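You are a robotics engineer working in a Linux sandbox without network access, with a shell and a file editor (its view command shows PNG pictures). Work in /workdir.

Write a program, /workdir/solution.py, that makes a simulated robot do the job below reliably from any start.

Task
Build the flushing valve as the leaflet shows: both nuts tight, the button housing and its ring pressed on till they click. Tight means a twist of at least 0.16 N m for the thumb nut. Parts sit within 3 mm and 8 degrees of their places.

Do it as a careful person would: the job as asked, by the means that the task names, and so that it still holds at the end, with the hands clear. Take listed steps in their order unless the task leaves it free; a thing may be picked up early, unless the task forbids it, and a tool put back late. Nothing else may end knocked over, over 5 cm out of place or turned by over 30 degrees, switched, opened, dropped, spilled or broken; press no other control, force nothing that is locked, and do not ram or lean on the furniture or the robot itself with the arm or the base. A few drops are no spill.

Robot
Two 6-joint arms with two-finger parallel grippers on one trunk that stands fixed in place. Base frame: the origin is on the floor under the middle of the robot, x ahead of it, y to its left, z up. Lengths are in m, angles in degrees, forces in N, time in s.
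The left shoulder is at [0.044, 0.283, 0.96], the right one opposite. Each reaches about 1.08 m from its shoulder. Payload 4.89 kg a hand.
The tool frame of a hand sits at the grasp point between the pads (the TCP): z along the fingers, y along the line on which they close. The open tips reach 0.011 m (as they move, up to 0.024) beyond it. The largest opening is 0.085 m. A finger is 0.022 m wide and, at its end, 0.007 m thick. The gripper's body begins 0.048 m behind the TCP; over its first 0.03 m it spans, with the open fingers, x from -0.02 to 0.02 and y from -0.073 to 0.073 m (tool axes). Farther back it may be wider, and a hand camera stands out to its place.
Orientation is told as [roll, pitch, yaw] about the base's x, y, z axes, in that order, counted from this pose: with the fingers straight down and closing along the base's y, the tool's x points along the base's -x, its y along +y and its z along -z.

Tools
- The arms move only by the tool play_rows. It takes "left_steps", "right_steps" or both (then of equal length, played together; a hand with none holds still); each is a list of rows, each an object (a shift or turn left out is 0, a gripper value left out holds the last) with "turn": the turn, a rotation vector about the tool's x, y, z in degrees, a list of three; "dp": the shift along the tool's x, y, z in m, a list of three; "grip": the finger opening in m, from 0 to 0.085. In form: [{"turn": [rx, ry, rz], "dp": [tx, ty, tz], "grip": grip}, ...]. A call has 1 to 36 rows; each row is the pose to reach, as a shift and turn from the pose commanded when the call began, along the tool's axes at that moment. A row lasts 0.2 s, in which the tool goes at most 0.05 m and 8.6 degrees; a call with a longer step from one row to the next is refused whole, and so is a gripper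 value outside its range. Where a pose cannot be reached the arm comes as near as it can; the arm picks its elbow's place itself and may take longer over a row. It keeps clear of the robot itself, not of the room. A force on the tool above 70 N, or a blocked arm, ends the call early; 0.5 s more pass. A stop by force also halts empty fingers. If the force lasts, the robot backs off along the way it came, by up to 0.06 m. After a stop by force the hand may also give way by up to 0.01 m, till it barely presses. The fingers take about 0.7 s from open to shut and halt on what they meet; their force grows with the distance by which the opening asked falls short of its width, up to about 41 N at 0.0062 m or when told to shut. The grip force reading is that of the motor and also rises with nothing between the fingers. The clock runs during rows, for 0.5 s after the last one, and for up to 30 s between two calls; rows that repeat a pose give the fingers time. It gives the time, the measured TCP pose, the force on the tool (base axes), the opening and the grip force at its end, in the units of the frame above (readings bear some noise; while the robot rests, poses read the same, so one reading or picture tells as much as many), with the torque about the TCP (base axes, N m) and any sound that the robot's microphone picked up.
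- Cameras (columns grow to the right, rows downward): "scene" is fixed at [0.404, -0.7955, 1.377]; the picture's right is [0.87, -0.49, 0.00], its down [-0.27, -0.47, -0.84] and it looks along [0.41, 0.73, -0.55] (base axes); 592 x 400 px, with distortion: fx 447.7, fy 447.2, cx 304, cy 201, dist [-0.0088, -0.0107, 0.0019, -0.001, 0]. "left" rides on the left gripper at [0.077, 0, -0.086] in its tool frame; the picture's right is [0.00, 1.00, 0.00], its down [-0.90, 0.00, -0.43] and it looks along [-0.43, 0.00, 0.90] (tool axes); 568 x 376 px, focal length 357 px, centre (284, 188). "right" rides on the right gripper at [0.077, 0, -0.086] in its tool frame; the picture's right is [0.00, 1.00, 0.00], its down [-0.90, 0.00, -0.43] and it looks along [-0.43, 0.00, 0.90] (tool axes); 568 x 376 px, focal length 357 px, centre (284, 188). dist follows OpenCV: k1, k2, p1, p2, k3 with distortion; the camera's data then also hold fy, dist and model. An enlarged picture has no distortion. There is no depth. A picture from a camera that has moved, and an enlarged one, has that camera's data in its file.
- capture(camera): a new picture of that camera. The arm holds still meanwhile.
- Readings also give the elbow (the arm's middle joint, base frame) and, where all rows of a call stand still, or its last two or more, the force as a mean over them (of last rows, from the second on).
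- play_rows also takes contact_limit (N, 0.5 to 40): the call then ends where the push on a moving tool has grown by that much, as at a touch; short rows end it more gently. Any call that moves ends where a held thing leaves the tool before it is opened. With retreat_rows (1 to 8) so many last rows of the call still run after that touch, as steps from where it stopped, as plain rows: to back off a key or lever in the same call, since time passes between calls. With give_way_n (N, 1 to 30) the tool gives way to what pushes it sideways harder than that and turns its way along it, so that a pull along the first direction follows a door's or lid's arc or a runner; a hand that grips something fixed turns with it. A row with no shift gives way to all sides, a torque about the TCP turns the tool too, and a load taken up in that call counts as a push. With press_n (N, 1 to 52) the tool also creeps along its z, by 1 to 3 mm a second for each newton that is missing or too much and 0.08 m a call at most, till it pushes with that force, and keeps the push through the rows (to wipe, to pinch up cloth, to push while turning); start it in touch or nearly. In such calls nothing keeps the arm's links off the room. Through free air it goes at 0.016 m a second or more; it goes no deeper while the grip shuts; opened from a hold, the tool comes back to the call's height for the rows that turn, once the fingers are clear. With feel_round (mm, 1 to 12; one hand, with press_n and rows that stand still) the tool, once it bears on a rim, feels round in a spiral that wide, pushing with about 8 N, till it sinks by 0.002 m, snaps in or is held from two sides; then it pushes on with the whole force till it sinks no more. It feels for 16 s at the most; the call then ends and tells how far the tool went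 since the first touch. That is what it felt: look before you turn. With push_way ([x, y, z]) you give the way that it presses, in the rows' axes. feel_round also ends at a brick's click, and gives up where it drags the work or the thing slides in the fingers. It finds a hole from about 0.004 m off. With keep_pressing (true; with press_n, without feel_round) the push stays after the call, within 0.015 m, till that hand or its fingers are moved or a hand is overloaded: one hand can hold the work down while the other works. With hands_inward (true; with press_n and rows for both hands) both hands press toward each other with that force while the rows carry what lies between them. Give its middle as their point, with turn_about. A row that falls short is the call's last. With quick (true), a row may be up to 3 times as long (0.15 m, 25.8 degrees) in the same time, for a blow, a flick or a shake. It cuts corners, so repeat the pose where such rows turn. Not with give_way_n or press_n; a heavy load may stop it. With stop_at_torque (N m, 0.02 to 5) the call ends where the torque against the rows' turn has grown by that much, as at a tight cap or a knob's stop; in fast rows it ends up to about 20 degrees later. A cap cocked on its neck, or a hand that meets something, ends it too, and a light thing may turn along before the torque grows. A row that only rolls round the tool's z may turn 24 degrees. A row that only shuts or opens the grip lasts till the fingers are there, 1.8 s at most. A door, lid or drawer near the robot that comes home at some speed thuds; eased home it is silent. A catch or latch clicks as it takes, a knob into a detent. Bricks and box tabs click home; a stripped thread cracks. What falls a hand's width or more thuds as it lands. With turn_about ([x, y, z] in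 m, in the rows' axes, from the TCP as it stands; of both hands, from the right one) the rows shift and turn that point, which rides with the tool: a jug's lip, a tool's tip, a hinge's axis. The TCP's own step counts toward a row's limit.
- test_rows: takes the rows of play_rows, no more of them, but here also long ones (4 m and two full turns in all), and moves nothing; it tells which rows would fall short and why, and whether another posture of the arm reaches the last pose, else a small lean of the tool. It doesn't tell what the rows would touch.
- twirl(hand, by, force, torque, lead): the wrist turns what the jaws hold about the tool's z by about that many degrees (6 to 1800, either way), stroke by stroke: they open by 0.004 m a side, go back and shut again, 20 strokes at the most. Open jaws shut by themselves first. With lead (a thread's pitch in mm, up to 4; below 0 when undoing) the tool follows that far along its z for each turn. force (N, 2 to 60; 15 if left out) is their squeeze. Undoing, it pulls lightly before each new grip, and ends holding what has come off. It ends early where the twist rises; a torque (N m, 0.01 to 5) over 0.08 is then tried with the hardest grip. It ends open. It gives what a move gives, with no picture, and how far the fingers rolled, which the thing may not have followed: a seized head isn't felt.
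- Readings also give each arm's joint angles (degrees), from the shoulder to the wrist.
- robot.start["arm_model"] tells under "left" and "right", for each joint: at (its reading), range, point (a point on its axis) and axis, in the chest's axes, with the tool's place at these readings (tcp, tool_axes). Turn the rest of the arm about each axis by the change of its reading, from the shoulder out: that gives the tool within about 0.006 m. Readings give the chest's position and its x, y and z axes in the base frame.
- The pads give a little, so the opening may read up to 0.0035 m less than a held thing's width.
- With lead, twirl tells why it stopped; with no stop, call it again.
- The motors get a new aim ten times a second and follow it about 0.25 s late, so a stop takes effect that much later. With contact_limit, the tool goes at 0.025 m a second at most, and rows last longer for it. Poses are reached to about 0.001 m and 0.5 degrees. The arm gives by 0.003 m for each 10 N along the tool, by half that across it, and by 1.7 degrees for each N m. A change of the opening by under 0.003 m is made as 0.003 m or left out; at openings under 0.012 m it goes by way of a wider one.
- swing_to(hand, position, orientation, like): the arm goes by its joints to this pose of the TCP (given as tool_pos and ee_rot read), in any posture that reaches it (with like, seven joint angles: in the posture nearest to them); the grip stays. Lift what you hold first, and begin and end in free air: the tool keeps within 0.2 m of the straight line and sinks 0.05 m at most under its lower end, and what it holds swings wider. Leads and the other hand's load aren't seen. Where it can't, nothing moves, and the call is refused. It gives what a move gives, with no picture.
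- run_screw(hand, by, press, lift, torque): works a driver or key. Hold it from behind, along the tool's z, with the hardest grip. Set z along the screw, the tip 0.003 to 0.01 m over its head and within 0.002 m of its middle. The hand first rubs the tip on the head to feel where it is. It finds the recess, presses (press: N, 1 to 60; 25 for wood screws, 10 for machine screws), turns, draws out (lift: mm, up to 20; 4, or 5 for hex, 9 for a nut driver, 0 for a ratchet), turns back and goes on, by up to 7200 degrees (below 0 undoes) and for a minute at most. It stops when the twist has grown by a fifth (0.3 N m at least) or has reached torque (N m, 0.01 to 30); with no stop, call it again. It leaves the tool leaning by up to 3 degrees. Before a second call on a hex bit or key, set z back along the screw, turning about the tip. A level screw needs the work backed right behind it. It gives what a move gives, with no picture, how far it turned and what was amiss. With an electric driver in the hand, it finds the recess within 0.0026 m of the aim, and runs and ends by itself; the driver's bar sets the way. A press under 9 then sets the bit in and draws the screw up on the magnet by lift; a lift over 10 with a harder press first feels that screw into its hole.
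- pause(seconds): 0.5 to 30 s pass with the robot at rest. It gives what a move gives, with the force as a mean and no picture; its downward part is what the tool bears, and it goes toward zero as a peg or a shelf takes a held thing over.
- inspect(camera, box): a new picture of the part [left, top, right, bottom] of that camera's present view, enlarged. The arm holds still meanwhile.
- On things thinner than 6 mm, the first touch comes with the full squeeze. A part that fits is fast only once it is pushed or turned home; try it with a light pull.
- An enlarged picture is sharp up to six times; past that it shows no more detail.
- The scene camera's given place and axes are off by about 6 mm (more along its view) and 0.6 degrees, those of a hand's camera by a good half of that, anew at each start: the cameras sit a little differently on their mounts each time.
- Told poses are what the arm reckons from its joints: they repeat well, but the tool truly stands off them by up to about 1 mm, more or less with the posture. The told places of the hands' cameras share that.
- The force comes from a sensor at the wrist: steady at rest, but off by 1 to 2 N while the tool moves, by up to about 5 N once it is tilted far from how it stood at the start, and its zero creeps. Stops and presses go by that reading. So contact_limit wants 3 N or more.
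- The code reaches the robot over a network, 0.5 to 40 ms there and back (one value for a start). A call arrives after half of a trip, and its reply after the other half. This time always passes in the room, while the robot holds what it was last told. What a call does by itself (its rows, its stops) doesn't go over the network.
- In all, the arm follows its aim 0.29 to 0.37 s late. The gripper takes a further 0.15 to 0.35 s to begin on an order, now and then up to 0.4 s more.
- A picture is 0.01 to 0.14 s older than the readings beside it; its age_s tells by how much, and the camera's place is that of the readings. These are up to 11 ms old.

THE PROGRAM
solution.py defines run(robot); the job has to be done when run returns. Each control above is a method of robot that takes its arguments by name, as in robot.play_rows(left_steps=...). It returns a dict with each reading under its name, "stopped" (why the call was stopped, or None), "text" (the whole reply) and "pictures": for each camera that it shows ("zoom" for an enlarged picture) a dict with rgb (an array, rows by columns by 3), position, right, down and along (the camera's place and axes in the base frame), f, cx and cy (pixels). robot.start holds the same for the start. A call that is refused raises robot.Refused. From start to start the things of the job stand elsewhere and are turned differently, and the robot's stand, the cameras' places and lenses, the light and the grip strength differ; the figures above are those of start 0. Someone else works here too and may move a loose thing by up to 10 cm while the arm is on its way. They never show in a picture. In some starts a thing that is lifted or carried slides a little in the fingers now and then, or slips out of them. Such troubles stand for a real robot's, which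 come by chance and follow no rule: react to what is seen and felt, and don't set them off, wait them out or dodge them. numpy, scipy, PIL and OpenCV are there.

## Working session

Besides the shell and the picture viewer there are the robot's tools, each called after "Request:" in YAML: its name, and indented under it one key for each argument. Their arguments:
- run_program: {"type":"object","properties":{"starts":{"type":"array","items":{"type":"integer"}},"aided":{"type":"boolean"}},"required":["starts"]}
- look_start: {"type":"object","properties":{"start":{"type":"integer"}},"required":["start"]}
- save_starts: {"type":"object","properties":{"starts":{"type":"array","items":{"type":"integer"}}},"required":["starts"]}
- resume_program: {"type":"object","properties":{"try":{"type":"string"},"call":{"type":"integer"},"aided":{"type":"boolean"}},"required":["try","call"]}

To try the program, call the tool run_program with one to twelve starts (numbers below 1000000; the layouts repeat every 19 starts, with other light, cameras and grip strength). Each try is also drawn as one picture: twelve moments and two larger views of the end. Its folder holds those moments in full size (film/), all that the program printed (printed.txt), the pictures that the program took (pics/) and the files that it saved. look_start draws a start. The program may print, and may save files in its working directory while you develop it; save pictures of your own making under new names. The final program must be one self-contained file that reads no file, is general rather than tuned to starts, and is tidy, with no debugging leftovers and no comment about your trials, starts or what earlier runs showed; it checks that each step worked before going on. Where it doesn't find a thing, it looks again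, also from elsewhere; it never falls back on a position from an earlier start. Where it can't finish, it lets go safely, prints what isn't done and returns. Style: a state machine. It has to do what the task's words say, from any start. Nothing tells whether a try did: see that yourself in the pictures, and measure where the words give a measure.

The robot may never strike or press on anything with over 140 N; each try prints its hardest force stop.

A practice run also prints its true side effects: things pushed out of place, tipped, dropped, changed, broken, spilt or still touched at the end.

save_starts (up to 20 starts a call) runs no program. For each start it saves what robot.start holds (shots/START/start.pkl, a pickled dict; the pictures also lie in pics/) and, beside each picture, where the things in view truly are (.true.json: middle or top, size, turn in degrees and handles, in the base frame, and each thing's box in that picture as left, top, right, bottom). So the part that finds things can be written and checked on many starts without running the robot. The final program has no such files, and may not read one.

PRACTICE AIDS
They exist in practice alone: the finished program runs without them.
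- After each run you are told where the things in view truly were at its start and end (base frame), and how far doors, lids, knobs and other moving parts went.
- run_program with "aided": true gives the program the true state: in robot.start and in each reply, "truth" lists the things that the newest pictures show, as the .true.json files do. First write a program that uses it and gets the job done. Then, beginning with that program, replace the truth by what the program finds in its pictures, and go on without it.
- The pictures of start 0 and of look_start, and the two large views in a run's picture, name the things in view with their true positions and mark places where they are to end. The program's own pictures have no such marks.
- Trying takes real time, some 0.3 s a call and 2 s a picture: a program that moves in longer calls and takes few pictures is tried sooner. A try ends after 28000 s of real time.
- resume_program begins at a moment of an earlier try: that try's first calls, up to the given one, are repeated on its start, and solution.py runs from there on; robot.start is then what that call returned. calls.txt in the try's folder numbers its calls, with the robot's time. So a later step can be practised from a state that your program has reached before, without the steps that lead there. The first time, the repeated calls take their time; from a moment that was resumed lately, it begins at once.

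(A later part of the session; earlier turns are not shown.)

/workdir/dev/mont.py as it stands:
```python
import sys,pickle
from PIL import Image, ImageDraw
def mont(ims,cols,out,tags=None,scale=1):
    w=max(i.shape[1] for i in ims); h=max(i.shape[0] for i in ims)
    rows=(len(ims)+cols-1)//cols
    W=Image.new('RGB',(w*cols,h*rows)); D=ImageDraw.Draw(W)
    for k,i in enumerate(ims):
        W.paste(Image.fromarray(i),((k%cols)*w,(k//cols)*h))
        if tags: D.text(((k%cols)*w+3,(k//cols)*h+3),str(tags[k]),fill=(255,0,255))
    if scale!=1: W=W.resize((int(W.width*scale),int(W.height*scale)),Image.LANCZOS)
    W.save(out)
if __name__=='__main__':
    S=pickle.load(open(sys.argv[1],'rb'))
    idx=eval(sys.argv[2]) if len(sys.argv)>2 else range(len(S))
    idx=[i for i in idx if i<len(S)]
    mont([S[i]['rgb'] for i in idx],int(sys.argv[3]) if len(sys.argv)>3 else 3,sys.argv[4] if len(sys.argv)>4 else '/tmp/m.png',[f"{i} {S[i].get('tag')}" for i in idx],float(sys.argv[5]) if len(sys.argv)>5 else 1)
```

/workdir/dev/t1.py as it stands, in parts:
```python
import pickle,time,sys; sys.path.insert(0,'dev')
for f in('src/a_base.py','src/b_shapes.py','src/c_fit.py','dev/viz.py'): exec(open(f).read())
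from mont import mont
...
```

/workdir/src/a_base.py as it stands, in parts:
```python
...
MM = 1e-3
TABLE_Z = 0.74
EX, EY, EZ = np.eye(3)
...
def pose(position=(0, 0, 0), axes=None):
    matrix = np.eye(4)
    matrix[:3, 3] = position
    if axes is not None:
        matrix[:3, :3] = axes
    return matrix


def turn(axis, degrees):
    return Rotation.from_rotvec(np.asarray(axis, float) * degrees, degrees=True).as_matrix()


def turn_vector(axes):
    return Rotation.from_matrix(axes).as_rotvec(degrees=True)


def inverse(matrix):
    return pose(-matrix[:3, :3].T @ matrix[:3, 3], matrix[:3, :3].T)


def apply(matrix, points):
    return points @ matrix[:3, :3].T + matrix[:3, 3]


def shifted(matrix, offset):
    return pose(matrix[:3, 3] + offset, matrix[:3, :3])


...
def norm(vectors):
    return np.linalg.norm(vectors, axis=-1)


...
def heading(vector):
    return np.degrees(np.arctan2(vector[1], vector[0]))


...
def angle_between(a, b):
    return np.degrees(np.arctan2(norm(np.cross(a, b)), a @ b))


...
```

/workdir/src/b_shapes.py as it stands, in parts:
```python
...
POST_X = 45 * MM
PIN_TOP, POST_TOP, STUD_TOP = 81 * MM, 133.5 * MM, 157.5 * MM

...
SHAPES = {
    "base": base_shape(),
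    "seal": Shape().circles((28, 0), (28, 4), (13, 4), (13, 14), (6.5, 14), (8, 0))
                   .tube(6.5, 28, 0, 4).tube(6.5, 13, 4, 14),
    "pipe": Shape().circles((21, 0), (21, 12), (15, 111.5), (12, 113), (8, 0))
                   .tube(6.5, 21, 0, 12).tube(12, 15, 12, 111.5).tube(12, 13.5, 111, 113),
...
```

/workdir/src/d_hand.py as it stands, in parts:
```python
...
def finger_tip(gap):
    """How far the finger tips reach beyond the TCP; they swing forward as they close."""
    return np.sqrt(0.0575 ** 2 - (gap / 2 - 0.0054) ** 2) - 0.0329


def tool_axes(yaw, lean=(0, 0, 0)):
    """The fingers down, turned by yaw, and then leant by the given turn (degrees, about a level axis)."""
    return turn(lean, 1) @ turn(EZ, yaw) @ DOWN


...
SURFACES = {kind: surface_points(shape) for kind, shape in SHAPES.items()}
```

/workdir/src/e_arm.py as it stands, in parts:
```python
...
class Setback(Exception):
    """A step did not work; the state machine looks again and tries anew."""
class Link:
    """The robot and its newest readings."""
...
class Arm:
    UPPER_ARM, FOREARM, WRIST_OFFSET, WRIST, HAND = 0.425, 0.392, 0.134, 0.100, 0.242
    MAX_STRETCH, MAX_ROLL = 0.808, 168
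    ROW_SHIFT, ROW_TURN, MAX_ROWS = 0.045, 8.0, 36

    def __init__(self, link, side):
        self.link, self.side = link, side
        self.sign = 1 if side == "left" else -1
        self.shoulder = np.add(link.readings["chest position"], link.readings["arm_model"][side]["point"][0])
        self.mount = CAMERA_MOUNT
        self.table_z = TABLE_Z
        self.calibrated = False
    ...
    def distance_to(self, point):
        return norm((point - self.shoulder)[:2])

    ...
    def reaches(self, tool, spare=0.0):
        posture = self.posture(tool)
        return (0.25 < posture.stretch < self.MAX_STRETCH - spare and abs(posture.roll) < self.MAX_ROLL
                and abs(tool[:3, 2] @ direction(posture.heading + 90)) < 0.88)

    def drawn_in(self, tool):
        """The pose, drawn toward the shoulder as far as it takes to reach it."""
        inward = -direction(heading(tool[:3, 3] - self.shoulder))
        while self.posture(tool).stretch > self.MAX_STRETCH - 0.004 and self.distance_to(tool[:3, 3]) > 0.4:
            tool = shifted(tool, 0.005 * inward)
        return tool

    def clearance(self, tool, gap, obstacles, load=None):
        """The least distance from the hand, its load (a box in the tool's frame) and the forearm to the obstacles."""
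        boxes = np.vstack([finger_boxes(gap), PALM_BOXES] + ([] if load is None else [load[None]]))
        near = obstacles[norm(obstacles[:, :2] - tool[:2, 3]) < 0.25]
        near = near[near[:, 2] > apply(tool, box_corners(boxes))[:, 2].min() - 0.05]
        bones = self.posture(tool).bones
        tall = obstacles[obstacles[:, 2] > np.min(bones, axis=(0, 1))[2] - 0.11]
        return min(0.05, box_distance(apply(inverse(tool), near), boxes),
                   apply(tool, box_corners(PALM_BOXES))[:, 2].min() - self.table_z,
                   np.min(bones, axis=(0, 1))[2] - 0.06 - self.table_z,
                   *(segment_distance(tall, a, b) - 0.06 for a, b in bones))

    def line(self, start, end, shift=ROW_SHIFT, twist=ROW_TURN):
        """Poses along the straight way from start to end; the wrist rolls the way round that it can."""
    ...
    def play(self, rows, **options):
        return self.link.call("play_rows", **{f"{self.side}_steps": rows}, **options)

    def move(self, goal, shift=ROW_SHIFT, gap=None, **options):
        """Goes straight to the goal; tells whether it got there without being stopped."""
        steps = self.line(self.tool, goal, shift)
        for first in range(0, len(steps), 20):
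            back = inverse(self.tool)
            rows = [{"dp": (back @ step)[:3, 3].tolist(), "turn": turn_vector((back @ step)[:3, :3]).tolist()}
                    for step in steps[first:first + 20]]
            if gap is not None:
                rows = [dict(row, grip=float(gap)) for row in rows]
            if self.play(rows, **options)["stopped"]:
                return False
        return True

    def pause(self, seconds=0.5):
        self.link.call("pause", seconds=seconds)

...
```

View /workdir/runs/003_start0/leaflet0.png

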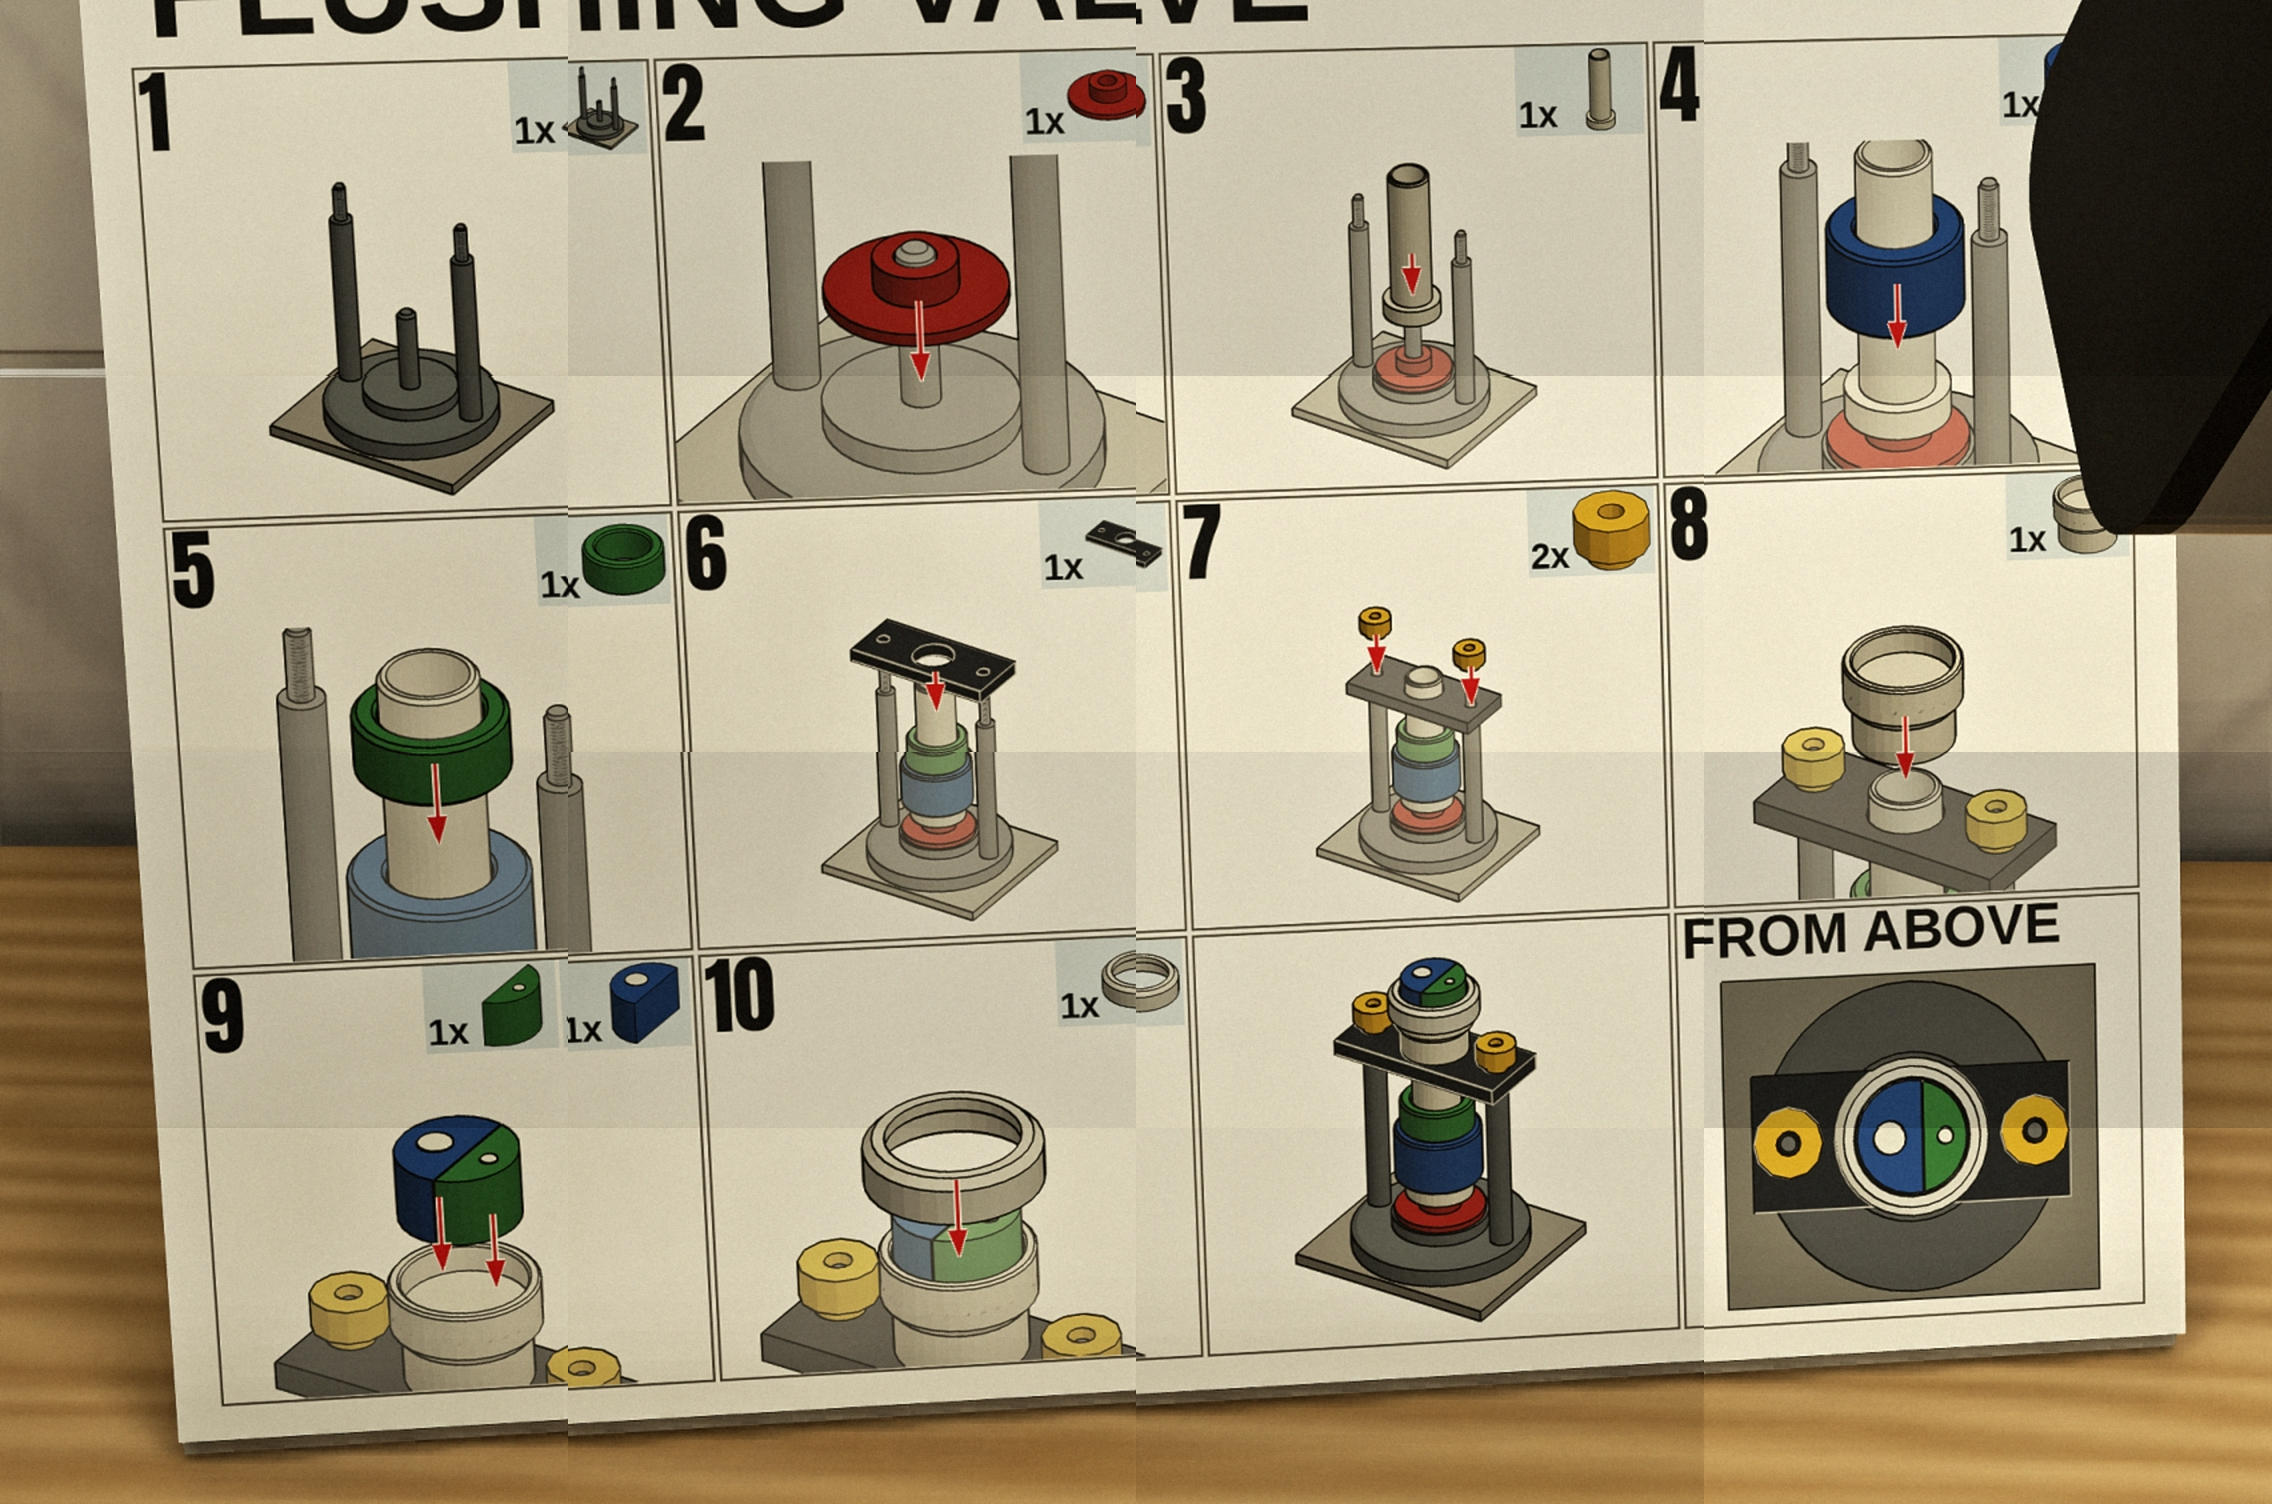

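View /workdir/start0/pics/000_scene.png

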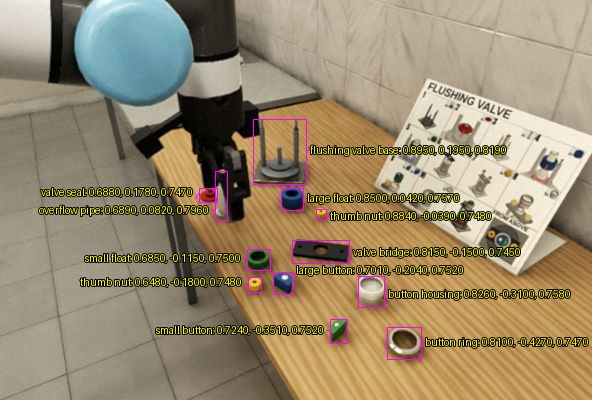

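```bash
cd /workdir && python3 dev/mont.py runs/008_start15/survey.pkl 'range(8)' 4 /tmp/m.png 0.85; ls runs shots shots/0 shots/0/pics; cat shots/0/pics/*scene.true.json | head -60
```

```text
runs:
002_start0
003_start0
004_start6
005_start6
006_start6
007_start6
008_start13
008_start15

shots:
0
1
10
11
12
13
14
15
16
17
18
2
3
4
5
6
7
8
9

shots/0:
pics
start.pkl

shots/0/pics:
000_left.json
000_left.png
000_left.true.json
000_right.json
000_right.png
000_right.true.json
000_scene.json
000_scene.png
000_scene.true.json
{"time_s": 0.0, "things": [{"name": "flushing valve base", "centre": [0.895, 0.195, 0.819], "size": [0.136, 0.116, 0.159], "yaw": -33.0, "tilt": 0, "foot_top_z": [0.74, 0.899], "box": [253, 119, 306, 184]}, {"name": "valve seal", "centre": [0.688, 0.178, 0.747], "size": [0.056, 0.056, 0.014], "yaw": 80.0, "tilt": 0, "foot_top_z": [0.74, 0.754], "box": [199, 188, 217, 202]}, {"name": "overflow pipe", "centre": [0.689, 0.082, 0.796], "size": [0.042, 0.042, 0.113], "yaw": -177.0, "tilt": 0, "foot_top_z": [0.74, 0.853], "box": [215, 171, 227, 220]}, {"name": "large float", "centre": [0.85, 0.042, 0.757], "size": [0.054, 0.054, 0.034], "yaw": -159.0, "tilt": 0, "foot_top_z": [0.74, 0.774], "box": [281, 188, 303, 210]}, {"name": "small float", "centre": [0.685, -0.115, 0.75], "size": [0.046, 0.046, 0.02], "yaw": -19.0, "tilt": 0, "foot_top_z": [0.74, 0.76], "box": [247, 249, 270, 270]}, {"name": "valve bridge", "centre": [0.815, -0.15, 0.745], "size": [0.116, 0.048, 0.01], "yaw": -40.0, "tilt": 0, "foot_top_z": [0.74, 0.75], "box": [292, 240, 349, 263]}, {"name": "large button", "centre": [0.701, -0.204, 0.752], "size": [0.024, 0.04, 0.024], "yaw": -161.0, "tilt": 0, "foot_top_z": [0.74, 0.764], "box": [273, 272, 292, 294]}, {"name": "small button", "centre":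 [0.724, -0.351, 0.752], "size": [0.016, 0.039, 0.024], "yaw": 109.0, "tilt": 0, "foot_top_z": [0.74, 0.764], "box": [330, 319, 347, 343]}, {"name": "thumb nut", "centre": [0.884, -0.039, 0.748], "size": [0.025, 0.025, 0.017], "yaw": -146.0, "tilt": 0, "foot_top_z": [0.74, 0.757], "box": [316, 209, 326, 219]}, {"name": "thumb nut", "centre": [0.648, -0.18, 0.748], "size": [0.025, 0.025, 0.017], "yaw": -72.0, "tilt": 0, "foot_top_z": [0.74, 0.757], "box": [248, 277, 261, 292]}, {"name": "button housing", "centre": [0.826, -0.31, 0.758], "size": [0.049, 0.049, 0.036], "yaw": 152.0, "tilt": 0, "foot_top_z": [0.74, 0.776], "box": [358, 276, 384, 307]}, {"name": "button ring", "centre": [0.81, -0.427, 0.747], "size": [0.056, 0.056, 0.015], "yaw": -167.0, "tilt": 0, "foot_top_z": [0.74, 0.755], "box": [387, 327, 421, 359]}]}
```

```bash
cd /workdir && python3 - <<'EOF'
import re
s=open('src/b_shapes.py').read()
s=s.replace("PIN_TOP, POST_TOP, STUD_TOP = 81 * MM, 133.5 * MM, 157.5 * MM","PIN_TOP, POST_TOP, STUD_TOP = 82 * MM, 135 * MM, 159 * MM")
open('src/b_shapes.py','w').write(s)

s=open('src/e_arm.py').read()
old=s[s.index("    def move(self, goal"):s.index("    def pause(self")]
new='''    def move(self, *goals, shift=ROW_SHIFT, gap=None, **options):
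        """Goes straight from goal to goal; tells whether it got to the last without being stopped."""
        steps = [step for start, end in zip((self.tool, *goals), goals) for step in self.line(start, end, shift)]
        for first in range(0, len(steps), self.ROWS):
            back = inverse(self.tool)
            rows = [{"dp": (back @ step)[:3, 3].tolist(), "turn": turn_vector((back @ step)[:3, :3]).tolist()}
                    for step in steps[first:first + self.ROWS]]
            if gap is not None:
                rows = [dict(row, grip=float(gap)) for row in rows]
            if self.play(rows, **options)["stopped"]:
                return False
        return True

    def go(self, *goals, **options):
        """A move that nothing should stop."""
        if not self.move(*goals, **options):
            raise Setback(f"the {self.side} arm was stopped: {self.link.readings['stopped']}")

'''
s=s.replace(old,new).replace("ROW_SHIFT, ROW_TURN, MAX_ROWS = 0.045, 8.0, 36","ROW_SHIFT, ROW_TURN, ROWS = 0.042, 7.5, 20")
s=s.replace('''    def clearance(self, tool''','''    def column(self, tool, rise):
        """Poses from this one upward, drawn in where the arm would not reach them."""
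        return [self.drawn_in(shifted(tool, z * EZ)) for z in np.linspace(0, rise, 2 + int(rise / 0.04))]

    def clearance(self, tool''')
open('src/e_arm.py','w').write(s)
EOF
cat > src/g_plan.py <<'EOF'

# ---------------------------------------------------------------- the leaflet's steps, and ways to hold the parts

ANY_YAW = tuple(range(0, 360, 15))


@dataclass(frozen=True)
class Grip:
    """The hand's yaws against the part and, in mm: the width between the pads, the height of the finger tips
    over the part's foot, the pads' middle along the part's x, and how much wider the fingers come down."""
    yaws: tuple
    width: float
    tips: float
    x: float = 0
    spare: float = 18

    @property
    def opening(self):
        return (self.width + self.spare) * MM

    def in_hand(self, yaw, lean):
        """The part's pose in the tool's frame; the hand leans about the line on which it closes."""
        axes = tool_axes(yaw) @ turn(EY, lean)
        toward_corner = 7.7 * lean / 45
        on_finger = np.array([-toward_corner * MM, 0, finger_tip(self.width * MM)])
        on_part = np.array([self.x, 0, self.tips + (11 - toward_corner) * np.sin(np.radians(lean))]) * MM
        return inverse(pose(on_part - axes @ on_finger, axes))


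# A part is fitted with its first grip; the others only serve to move it on the table.
GRIPS = {
    "seal": [Grip(ANY_YAW, 26, 5.5)],
    "pipe": [Grip(ANY_YAW, 30, 83)],
    "large float": [Grip(ANY_YAW, 54, 18)],
    "small float": [Grip(ANY_YAW, 46, 4)],
    "bridge": [Grip((0, 180), 48, 1.5), Grip((90, 270), 46.7, 1.5, 34.6, 8), Grip((90, 270), 46.7, 1.5, -34.6, 8)],
    "nut": [Grip(ANY_YAW, 24.5, 8.5)],
    "housing": [Grip(ANY_YAW, 49, 22)],
    "small button": [Grip((90, 270), 15.6, 12, 12.2), Grip((0, 180), 39, 6, 6)],
    "large button": [Grip((0, 180), 40, 12, -7.5), Grip((90, 270), 23.6, 6, -8.2)],
    "ring": [Grip(ANY_YAW, 56, 1.5)],
}
SAME_YAWS = {"base": (0, 180), "bridge": (0, 180), "small button": (0,), "large button": (0,)}


@dataclass(frozen=True)
class Step:
    """A part, what it is aimed at and, in mm in the base's frame: the height at which its foot meets that,
    the height and the x of its seat, and how far over the seat it is let go."""
    kind: str
    guide: str
    entry: float
    z: float
    x: float = 0
    drop: float = 0

    @property
    def seat(self):
        return pose(np.array([self.x, 0, self.z]) * MM)


STEPS = [
    Step("seal", "pin", 82, 27),
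    Step("pipe", "pin", 82, 41),
    Step("large float", "pipe", 154, 53, drop=20),
    Step("small float", "pipe", 154, 87),
    Step("bridge", "base", 159, 135),
    Step("nut", "stud", 159, 145, x=45),
    Step("nut", "stud", 159, 145, x=-45),
    Step("housing", "pipe", 154, 146),
    Step("small button", "housing", 182, 172),
    Step("large button", "housing", 196, 172),
    Step("ring", "housing", 196, 171),
]


class Part(Body):
    def __init__(self, kind, where):
        super().__init__(SHAPES[kind], where)
        self.kind = kind

    @property
    def place(self):
        return self.pose[:3, 3]

    @property
    def outline(self):
        return apply(self.pose, self.shape.outline)

    @property
    def top(self):
        return self.outline[:, 2].max()

    @property
    def surface(self):
        return apply(self.pose, SURFACES[self.kind])


@dataclass
class Hold:
    """An arm's hold on a part."""
    arm: Arm
    part: Part
    grip: Grip
    in_hand: np.ndarray

    def tool_for(self, where):
        """The tool's pose that puts the part at this pose."""
        return where @ inverse(self.in_hand)


def footprint(*outlines):
    """The convex outline, seen from above, round all these points."""
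    return cv2.convexHull(np.vstack(outlines)[:, :2].astype(np.float32))


def distance_from(area, points):
    return min(-cv2.pointPolygonTest(area, (float(x), float(y)), True) for x, y in footprint(points)[:, 0])


# ---------------------------------------------------------------- what stands on the table, and plans made from it

class Bench:
    BUILD_RADIUS, PICK_RADIUS = 0.85, 0.90
    LEANS = (0, 15, 30, 45)

    def __init__(self, arms):
        self.arms = arms
        self.table = None
        self.base, self.loose, self.fitted = None, [], []

    @property
    def valve(self):
        return [self.base] + self.fitted

    @property
    def valve_top(self):
        return max(part.top for part in self.valve)

    def parts(self, but=()):
        return [part for part in self.valve + self.loose if part not in but]

    def obstacles(self, but=()):
        return np.vstack([np.zeros((0, 3))] + [part.surface for part in self.parts(but)])

    def move_valve(self, base_pose):
        change = base_pose @ inverse(self.base.pose)
        for part in self.valve:
            part.pose = change @ part.pose

    def builders(self, spot, spare=0.0):
        """The arms that can build the valve at this spot."""
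        return [arm for arm in self.arms if arm.distance_to(spot) <= self.BUILD_RADIUS - spare]

    def room_to_come_down(self, hold, where, obstacles):
        """How much room the open hand has on its way down to the part at this pose; below zero if out of reach."""
        arm, tool = hold.arm, hold.tool_for(where)
        over = hold.part.shape.outline[:, 2].max() - hold.grip.tips * MM + 5 * MM
        if not (arm.reaches(tool, 0.002) and arm.reaches(shifted(tool, over * EZ), 0.002)):
            return -1.0
        return min(arm.clearance(step, hold.grip.opening, obstacles) for step in arm.column(tool, 0.2))

    def ease(self, hold, where, obstacles):
        """A mark for taking or leaving the part at this pose; None if that can't be done."""
        room = self.room_to_come_down(hold, where, obstacles)
        if room < 6 * MM:
            return None
        posture = hold.arm.posture(hold.tool_for(where))
        return min(room, 0.02) - 2e-5 * abs(posture.roll) - 0.02 * posture.stretch

    def holds(self, part, arms, grips, lean):
        """The holds by which the part can be taken off the table, the easiest first."""
        obstacles = self.obstacles(but=[part])
        holds = [Hold(arm, part, grip, grip.in_hand(yaw, lean)) for arm in arms for grip in grips for yaw in grip.yaws]
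        marks = [self.ease(hold, part.pose, obstacles) for hold in holds]
        return [holds[i] for i in sorted((i for i, mark in enumerate(marks) if mark is not None), key=lambda i: -marks[i])]

    def hold_to_fit(self, step):
        """An upright hold by which an arm can carry a part straight to its seat, if there is one."""
        for part in self.loose:
            if part.kind == step.kind:
                for hold in self.holds(part, self.builders(self.base.place), GRIPS[part.kind][:1], 0):
                    if self.way_in(hold, step):
                        return hold
        return None

    def hold_to_shift(self, part, base_spot):
        """A hold that leans as little as may be, and a pose to which it can shift the part."""
        for grip, lean in product(GRIPS[part.kind], self.LEANS):
            for hold in self.holds(part, self.arms, [grip], lean)[:4]:
                where = self.free_place(hold, base_spot)
                if where is not None:
                    return hold, where
        raise Setback(f"no arm can shift the {part.kind}")

    def way_in(self, hold, step):
        """The part's pose at its seat that leaves the hand most room, and a tool pose from which to aim at it."""
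        arm, obstacles, ways = hold.arm, self.obstacles(but=[hold.part]), []
        radius = norm(hold.part.shape.outline[:, :2]).max()
        asides = [(0.02, 0.075, 0), (0.02, -0.075, 0)] if step.kind == "bridge" else [(radius + 0.012, 0, 0)]
        for yaw in SAME_YAWS.get(step.kind, ANY_YAW):
            seat = self.base.pose @ step.seat @ pose(axes=turn(EZ, yaw))
            seated = shifted(hold.tool_for(seat), step.drop * MM * EZ)
            over = shifted(hold.tool_for(seat), (self.valve_top + 0.018 - seat[2, 3]) * EZ)
            lookouts = [shifted(over, -(over[:3, :3] @ aside) * [1, 1, 0]) for aside in asides]
            lookouts = [lookout for lookout in lookouts if arm.reaches(lookout)]
            if lookouts and arm.reaches(seated) and arm.reaches(over):
                room = arm.clearance(seated, (hold.grip.width + 8) * MM, obstacles)
                ways.append((min(room, 0.008) - 1e-5 * abs(arm.posture(seated).roll), room, seat, lookouts[0]))
        ways = [way for way in ways if way[1] > 0.5 * MM]
        return max(ways, key=lambda way: way[0])[2:] if ways else None

    def base_way(self, spot):
        """The area that the base sweeps on its way to the spot."""
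        return footprint(self.base.outline, self.base.outline + spot - self.base.place)

    def in_the_way(self, spot):
        if norm(spot - self.base.place) < 5 * MM:
            return []
        way = self.base_way(spot)
        return [part for part in self.loose if distance_from(way, part.outline) < 0.02]

    def base_spot(self):
        """The spot within reach where building the valve takes the fewest extra moves."""
        def cost(spot):
            builders, blocking = self.builders(spot, 0.012), self.in_the_way(spot)
            far = [part for part in self.loose if part not in blocking
                   and all(arm.distance_to(part.place) > self.PICK_RADIUS for arm in builders)]
            way = norm(spot - self.base.place)
            return len(blocking) + len(far) + (way > 0) + 5 * way

        spots = [spot for spot in self.table.spots(self.base.place, 0.25, margin=0.09) if self.builders(spot, 0.012)]
        spots += [self.base.place] * bool(self.builders(self.base.place))
        if not spots:
            raise Setback("the table has no spot for the base within reach")
        return min(spots, key=cost)

    def free_place(self, hold, base_spot):
        """A pose near by at which the held part is out of the way and handy for an arm that builds."""
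        part, builders = hold.part, self.builders(base_spot)
        radius = norm(part.shape.outline[:, :2]).max()
        areas = [(footprint(other.outline), 0.03) for other in self.loose if other is not part]
        areas += [(self.base_way(base_spot), 0.03), (footprint(self.base.outline + base_spot - self.base.place), 0.05)]
        obstacles = self.obstacles(but=[part])
        facing = heading(part.pose[:3, 0])
        for spot in self.table.spots(part.place, 0.6, margin=radius + 0.03):
            if (any(arm.distance_to(spot) < self.PICK_RADIUS - 0.02 for arm in builders)
                    and all(distance_from(area, spot[None]) > radius + margin for area, margin in areas)):
                for yaw in (0, 30, -30, 60, -60, 90, -90):
                    where = pose(spot, turn(EZ, facing + yaw))
                    if self.room_to_come_down(hold, where, obstacles) > 0.012:
                        return where
        return None

    def base_holds(self, spot):
        """Holds on a post by which the base can be drawn to the spot, the roomiest first."""
        own, others = self.obstacles(but=self.loose), self.obstacles(but=self.valve)
        marked = []
        for arm, x, yaw, lean in product(self.arms, (45, -45), ANY_YAW, (30, 45, 60)):
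            grip = Grip((yaw,), 14, 50, x, 16)
            hold = Hold(arm, self.base, grip, grip.in_hand(yaw, lean))
            start = hold.tool_for(self.base.pose)
            end, before = shifted(start, spot - self.base.place), shifted(start, -0.09 * start[:3, 2])
            if all(arm.reaches(tool, 0.005) for tool in (before, start, end)):
                but_post = own[(norm((own - apply(self.base.pose, x * MM * EX))[:, :2]) > 8 * MM) | (own[:, 2] > start[2, 3] + 0.02)]
                room = min([arm.clearance(tool, grip.opening, but_post) for tool in arm.line(before, start, 0.03)]
                           + [arm.clearance(tool, grip.opening, own) for tool in arm.column(before, 0.2)]
                           + [arm.clearance(tool, grip.opening, others)
                              for tool in [*arm.column(before, 0.2), start, *arm.line(start, end), *arm.column(shifted(end, -0.09 * end[:3, 2]), 0.2)]])
                if room > 4 * MM:
                    marked.append((min(room, 0.012) - 1e-4 * lean - 0.02 * arm.posture(start).stretch, hold))
        return [hold for _, hold in sorted(marked, key=lambda entry: -entry[0])]
EOF
cat > dev/truth.py <<'EOF'

TRUE_KINDS={"flushing valve base":"base","valve seal":"seal","overflow pipe":"pipe","large float":"large float","small float":"small float","valve bridge":"bridge","large button":"large button","small button":"small button","thumb nut":"nut","button housing":"housing","button ring":"ring"}
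def true_parts(things):
    out=[]
    for t in things:
        k=TRUE_KINDS.get(t['name'])
        if not k: continue
        R=turn(EZ,t['yaw'] if k in SAME_YAWS else 0); c=np.array([t['centre'][0],t['centre'][1],t['foot_top_z'][0]])
        if k=='small button': c=c-R@EX*0.0122
        if k=='large button': c=c+R@EX*0.0082
        out.append(Part(k,pose(c,R)))
    return out
class BoxTable:
    def __init__(s,parts):
        P=np.array([p.place for p in parts]); s.lo=P.min(0)[:2]-0.05; s.hi=P.max(0)[:2]+0.05
    def spots(s,near,within,margin):
        g=np.array([(x,y,TABLE_Z) for x in np.arange(s.lo[0]+margin,s.hi[0]-margin,0.015) for y in np.arange(s.lo[1]+margin,s.hi[1]-margin,0.015)])
        d=norm(g-near); return list(g[np.argsort(d)][:int((d<within).sum())])
EOF
cat > dev/t2.py <<'EOF'
import pickle,json,glob,sys,time
class FakeRobot:
    Refused=RuntimeError
    def __init__(s,k): s.start=pickle.load(open(f'/workdir/shots/{k}/start.pkl','rb'))
def layout(k):
    seen=[]
    for f in glob.glob(f'/workdir/shots/{k}/pics/*.true.json'):
        for t in json.load(open(f))['things']:
            if not any(t['name']==u['name'] and t['centre']==u['centre'] for u in seen): seen.append(t)
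    return true_parts(seen)
def dry(k,parts=None):
    t0=time.time()
    link=Link(FakeRobot(k)); arms=[Arm(link,s) for s in('left','right')]; b=Bench(arms)
    P=parts or layout(k); b.base=[p for p in P if p.kind=='base'][0]; b.loose=[p for p in P if p.kind!='base']; b.table=BoxTable(P)
    log=[f'n={len(P)}']
    def lean(h): return int(round(angle_between(h.in_hand[:3,2],-EZ)))
    try:
        spot=b.base_spot(); log.append(f'drag {np.round((spot-b.base.place)[:2]*1000)} {[a.side[0] for a in b.builders(spot)]}')
        for p in b.in_the_way(spot):
            h,w=b.hold_to_shift(p,spot); log.append(f'clear {p.kind}:{h.arm.side[0]}{lean(h)} {norm(w[:3,3]-p.place)*100:.0f}cm'); p.pose=w
        if norm(spot-b.base.place)>0:
            H=b.base_holds(spot); log.append(f'holds {len(H)} lean {lean(H[0]) if H else None}')
            b.move_valve(shifted(b.base.pose,spot-b.base.place))
        for st in STEPS:
            for _ in range(3):
                h=b.hold_to_fit(st)
                if h: break
                p=[p for p in b.loose if p.kind==st.kind][0]
                h,w=b.hold_to_shift(p,b.base.place); log.append(f'shift {p.kind}:{h.arm.side[0]}{lean(h)} g{GRIPS[p.kind].index(h.grip)} {norm(w[:3,3]-p.place)*100:.0f}cm'); p.pose=w; h=None
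            if not h: log.append(f'FAIL {st.kind}'); h=Hold(arms[0],p,None,None); seat=b.base.pose@st.seat
            else: seat,_=b.way_in(h,st)
            b.loose.remove(h.part); h.part.pose=seat; b.fitted.append(h.part)
    except Setback as e: log.append(f'SETBACK {e}')
    print(k,'; '.join(log),f'{time.time()-t0:.1f}s',flush=True)
if __name__=='__main__':
    for k in eval(sys.argv[1]): dry(k)
EOF
cat src/*.py dev/truth.py dev/t2.py > /tmp/t2.py && python3 /tmp/t2.py 'range(19)'
```

```text
0 n=12; drag [-147. -147.] ['l', 'r']; clear pipe:l0 33cm; clear large float:l15 28cm; holds 43 lean 60 8.4s
1 n=12; drag [0. 0.] ['r']; shift seal:l0 g0 23cm; shift small float:r15 g0 7cm; SETBACK no arm can shift the large button 4.7s
2 n=12; drag [-165.   36.] ['l', 'r']; clear pipe:l0 8cm; clear large button:l0 15cm; holds 30 lean 60 7.4s
3 n=12; drag [0. 0.] ['r']; shift pipe:l15 g0 15cm; shift large float:l0 g0 9cm; shift bridge:r15 g0 27cm; shift housing:r15 g0 16cm; shift small button:r15 g0 10cm 4.6s
4 n=12; drag [-83. -66.] ['r']; holds 24 lean 60; shift seal:l0 g0 14cm 5.9s
5 n=12; drag [-33.   3.] ['r']; holds 33 lean 60; shift large float:r15 g0 7cm 6.2s
6 n=12; drag [-71.  48.] ['l', 'r']; clear pipe:r0 16cm; clear small button:r0 14cm; holds 70 lean 60; shift large button:l30 g0 11cm 10.7s
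7 n=12; drag [-121.   69.] ['l', 'r']; clear small float:l0 15cm; clear nut:l0 4cm; holds 57 lean 60; shift pipe:l15 g0 5cm 11.9s
8 n=12; drag [-110.  -34.] ['l', 'r']; clear small button:l0 11cm; clear nut:r0 8cm; holds 57 lean 60; shift pipe:l15 g0 4cm; shift bridge:r15 g0 39cm 9.0s
9 n=12; drag [0. 0.] ['r']; shift pipe:l45 g0 23cm 4.6s
10 n=12; drag [0. 0.] ['r']; shift seal:l0 g0 6cm; shift pipe:l30 g0 20cm; shift small float:l0 g0 13cm 5.0s
11 n=12; drag [-111.   14.] ['l', 'r']; clear small button:l0 17cm; holds 61 lean 60 7.9s
12 n=12; drag [0. 0.] ['l', 'r']; shift seal:l15 g0 6cm; shift bridge:r30 g1 10cm; shift small button:r15 g0 7cm 5.4s
13 n=12; drag [-62.  18.] ['l', 'r']; holds 79 lean 60; shift bridge:r15 g0 4cm; shift nut:l30 g0 14cm; shift nut:r45 g0 15cm 7.8s
14 n=12; drag [-140.   12.] ['l', 'r']; holds 53 lean 60; shift small button:r15 g0 4cm 7.6s
15 n=12; drag [0. 0.] ['l']; shift pipe:l30 g0 14cm; shift bridge:l45 g1 24cm; shift housing:r0 g0 6cm 5.4s
16 n=12; drag [-44. -51.] ['r']; holds 53 lean 60; shift pipe:l0 g0 13cm; shift bridge:r0 g2 6cm 6.4s
17 n=12; drag [-169.  152.] ['l', 'r']; clear seal:l0 10cm; clear pipe:l15 7cm; holds 35 lean 60; shift nut:l15 g0 9cm; shift small button:r0 g0 0cm; shift small button:r0 g0 0cm; shift small button:r0 g0 0cm; FAIL small button 8.6s
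18 n=12; drag [-79. -83.] ['r']; holds 48 lean 60; shift large float:l0 g0 14cm 6.9s
```

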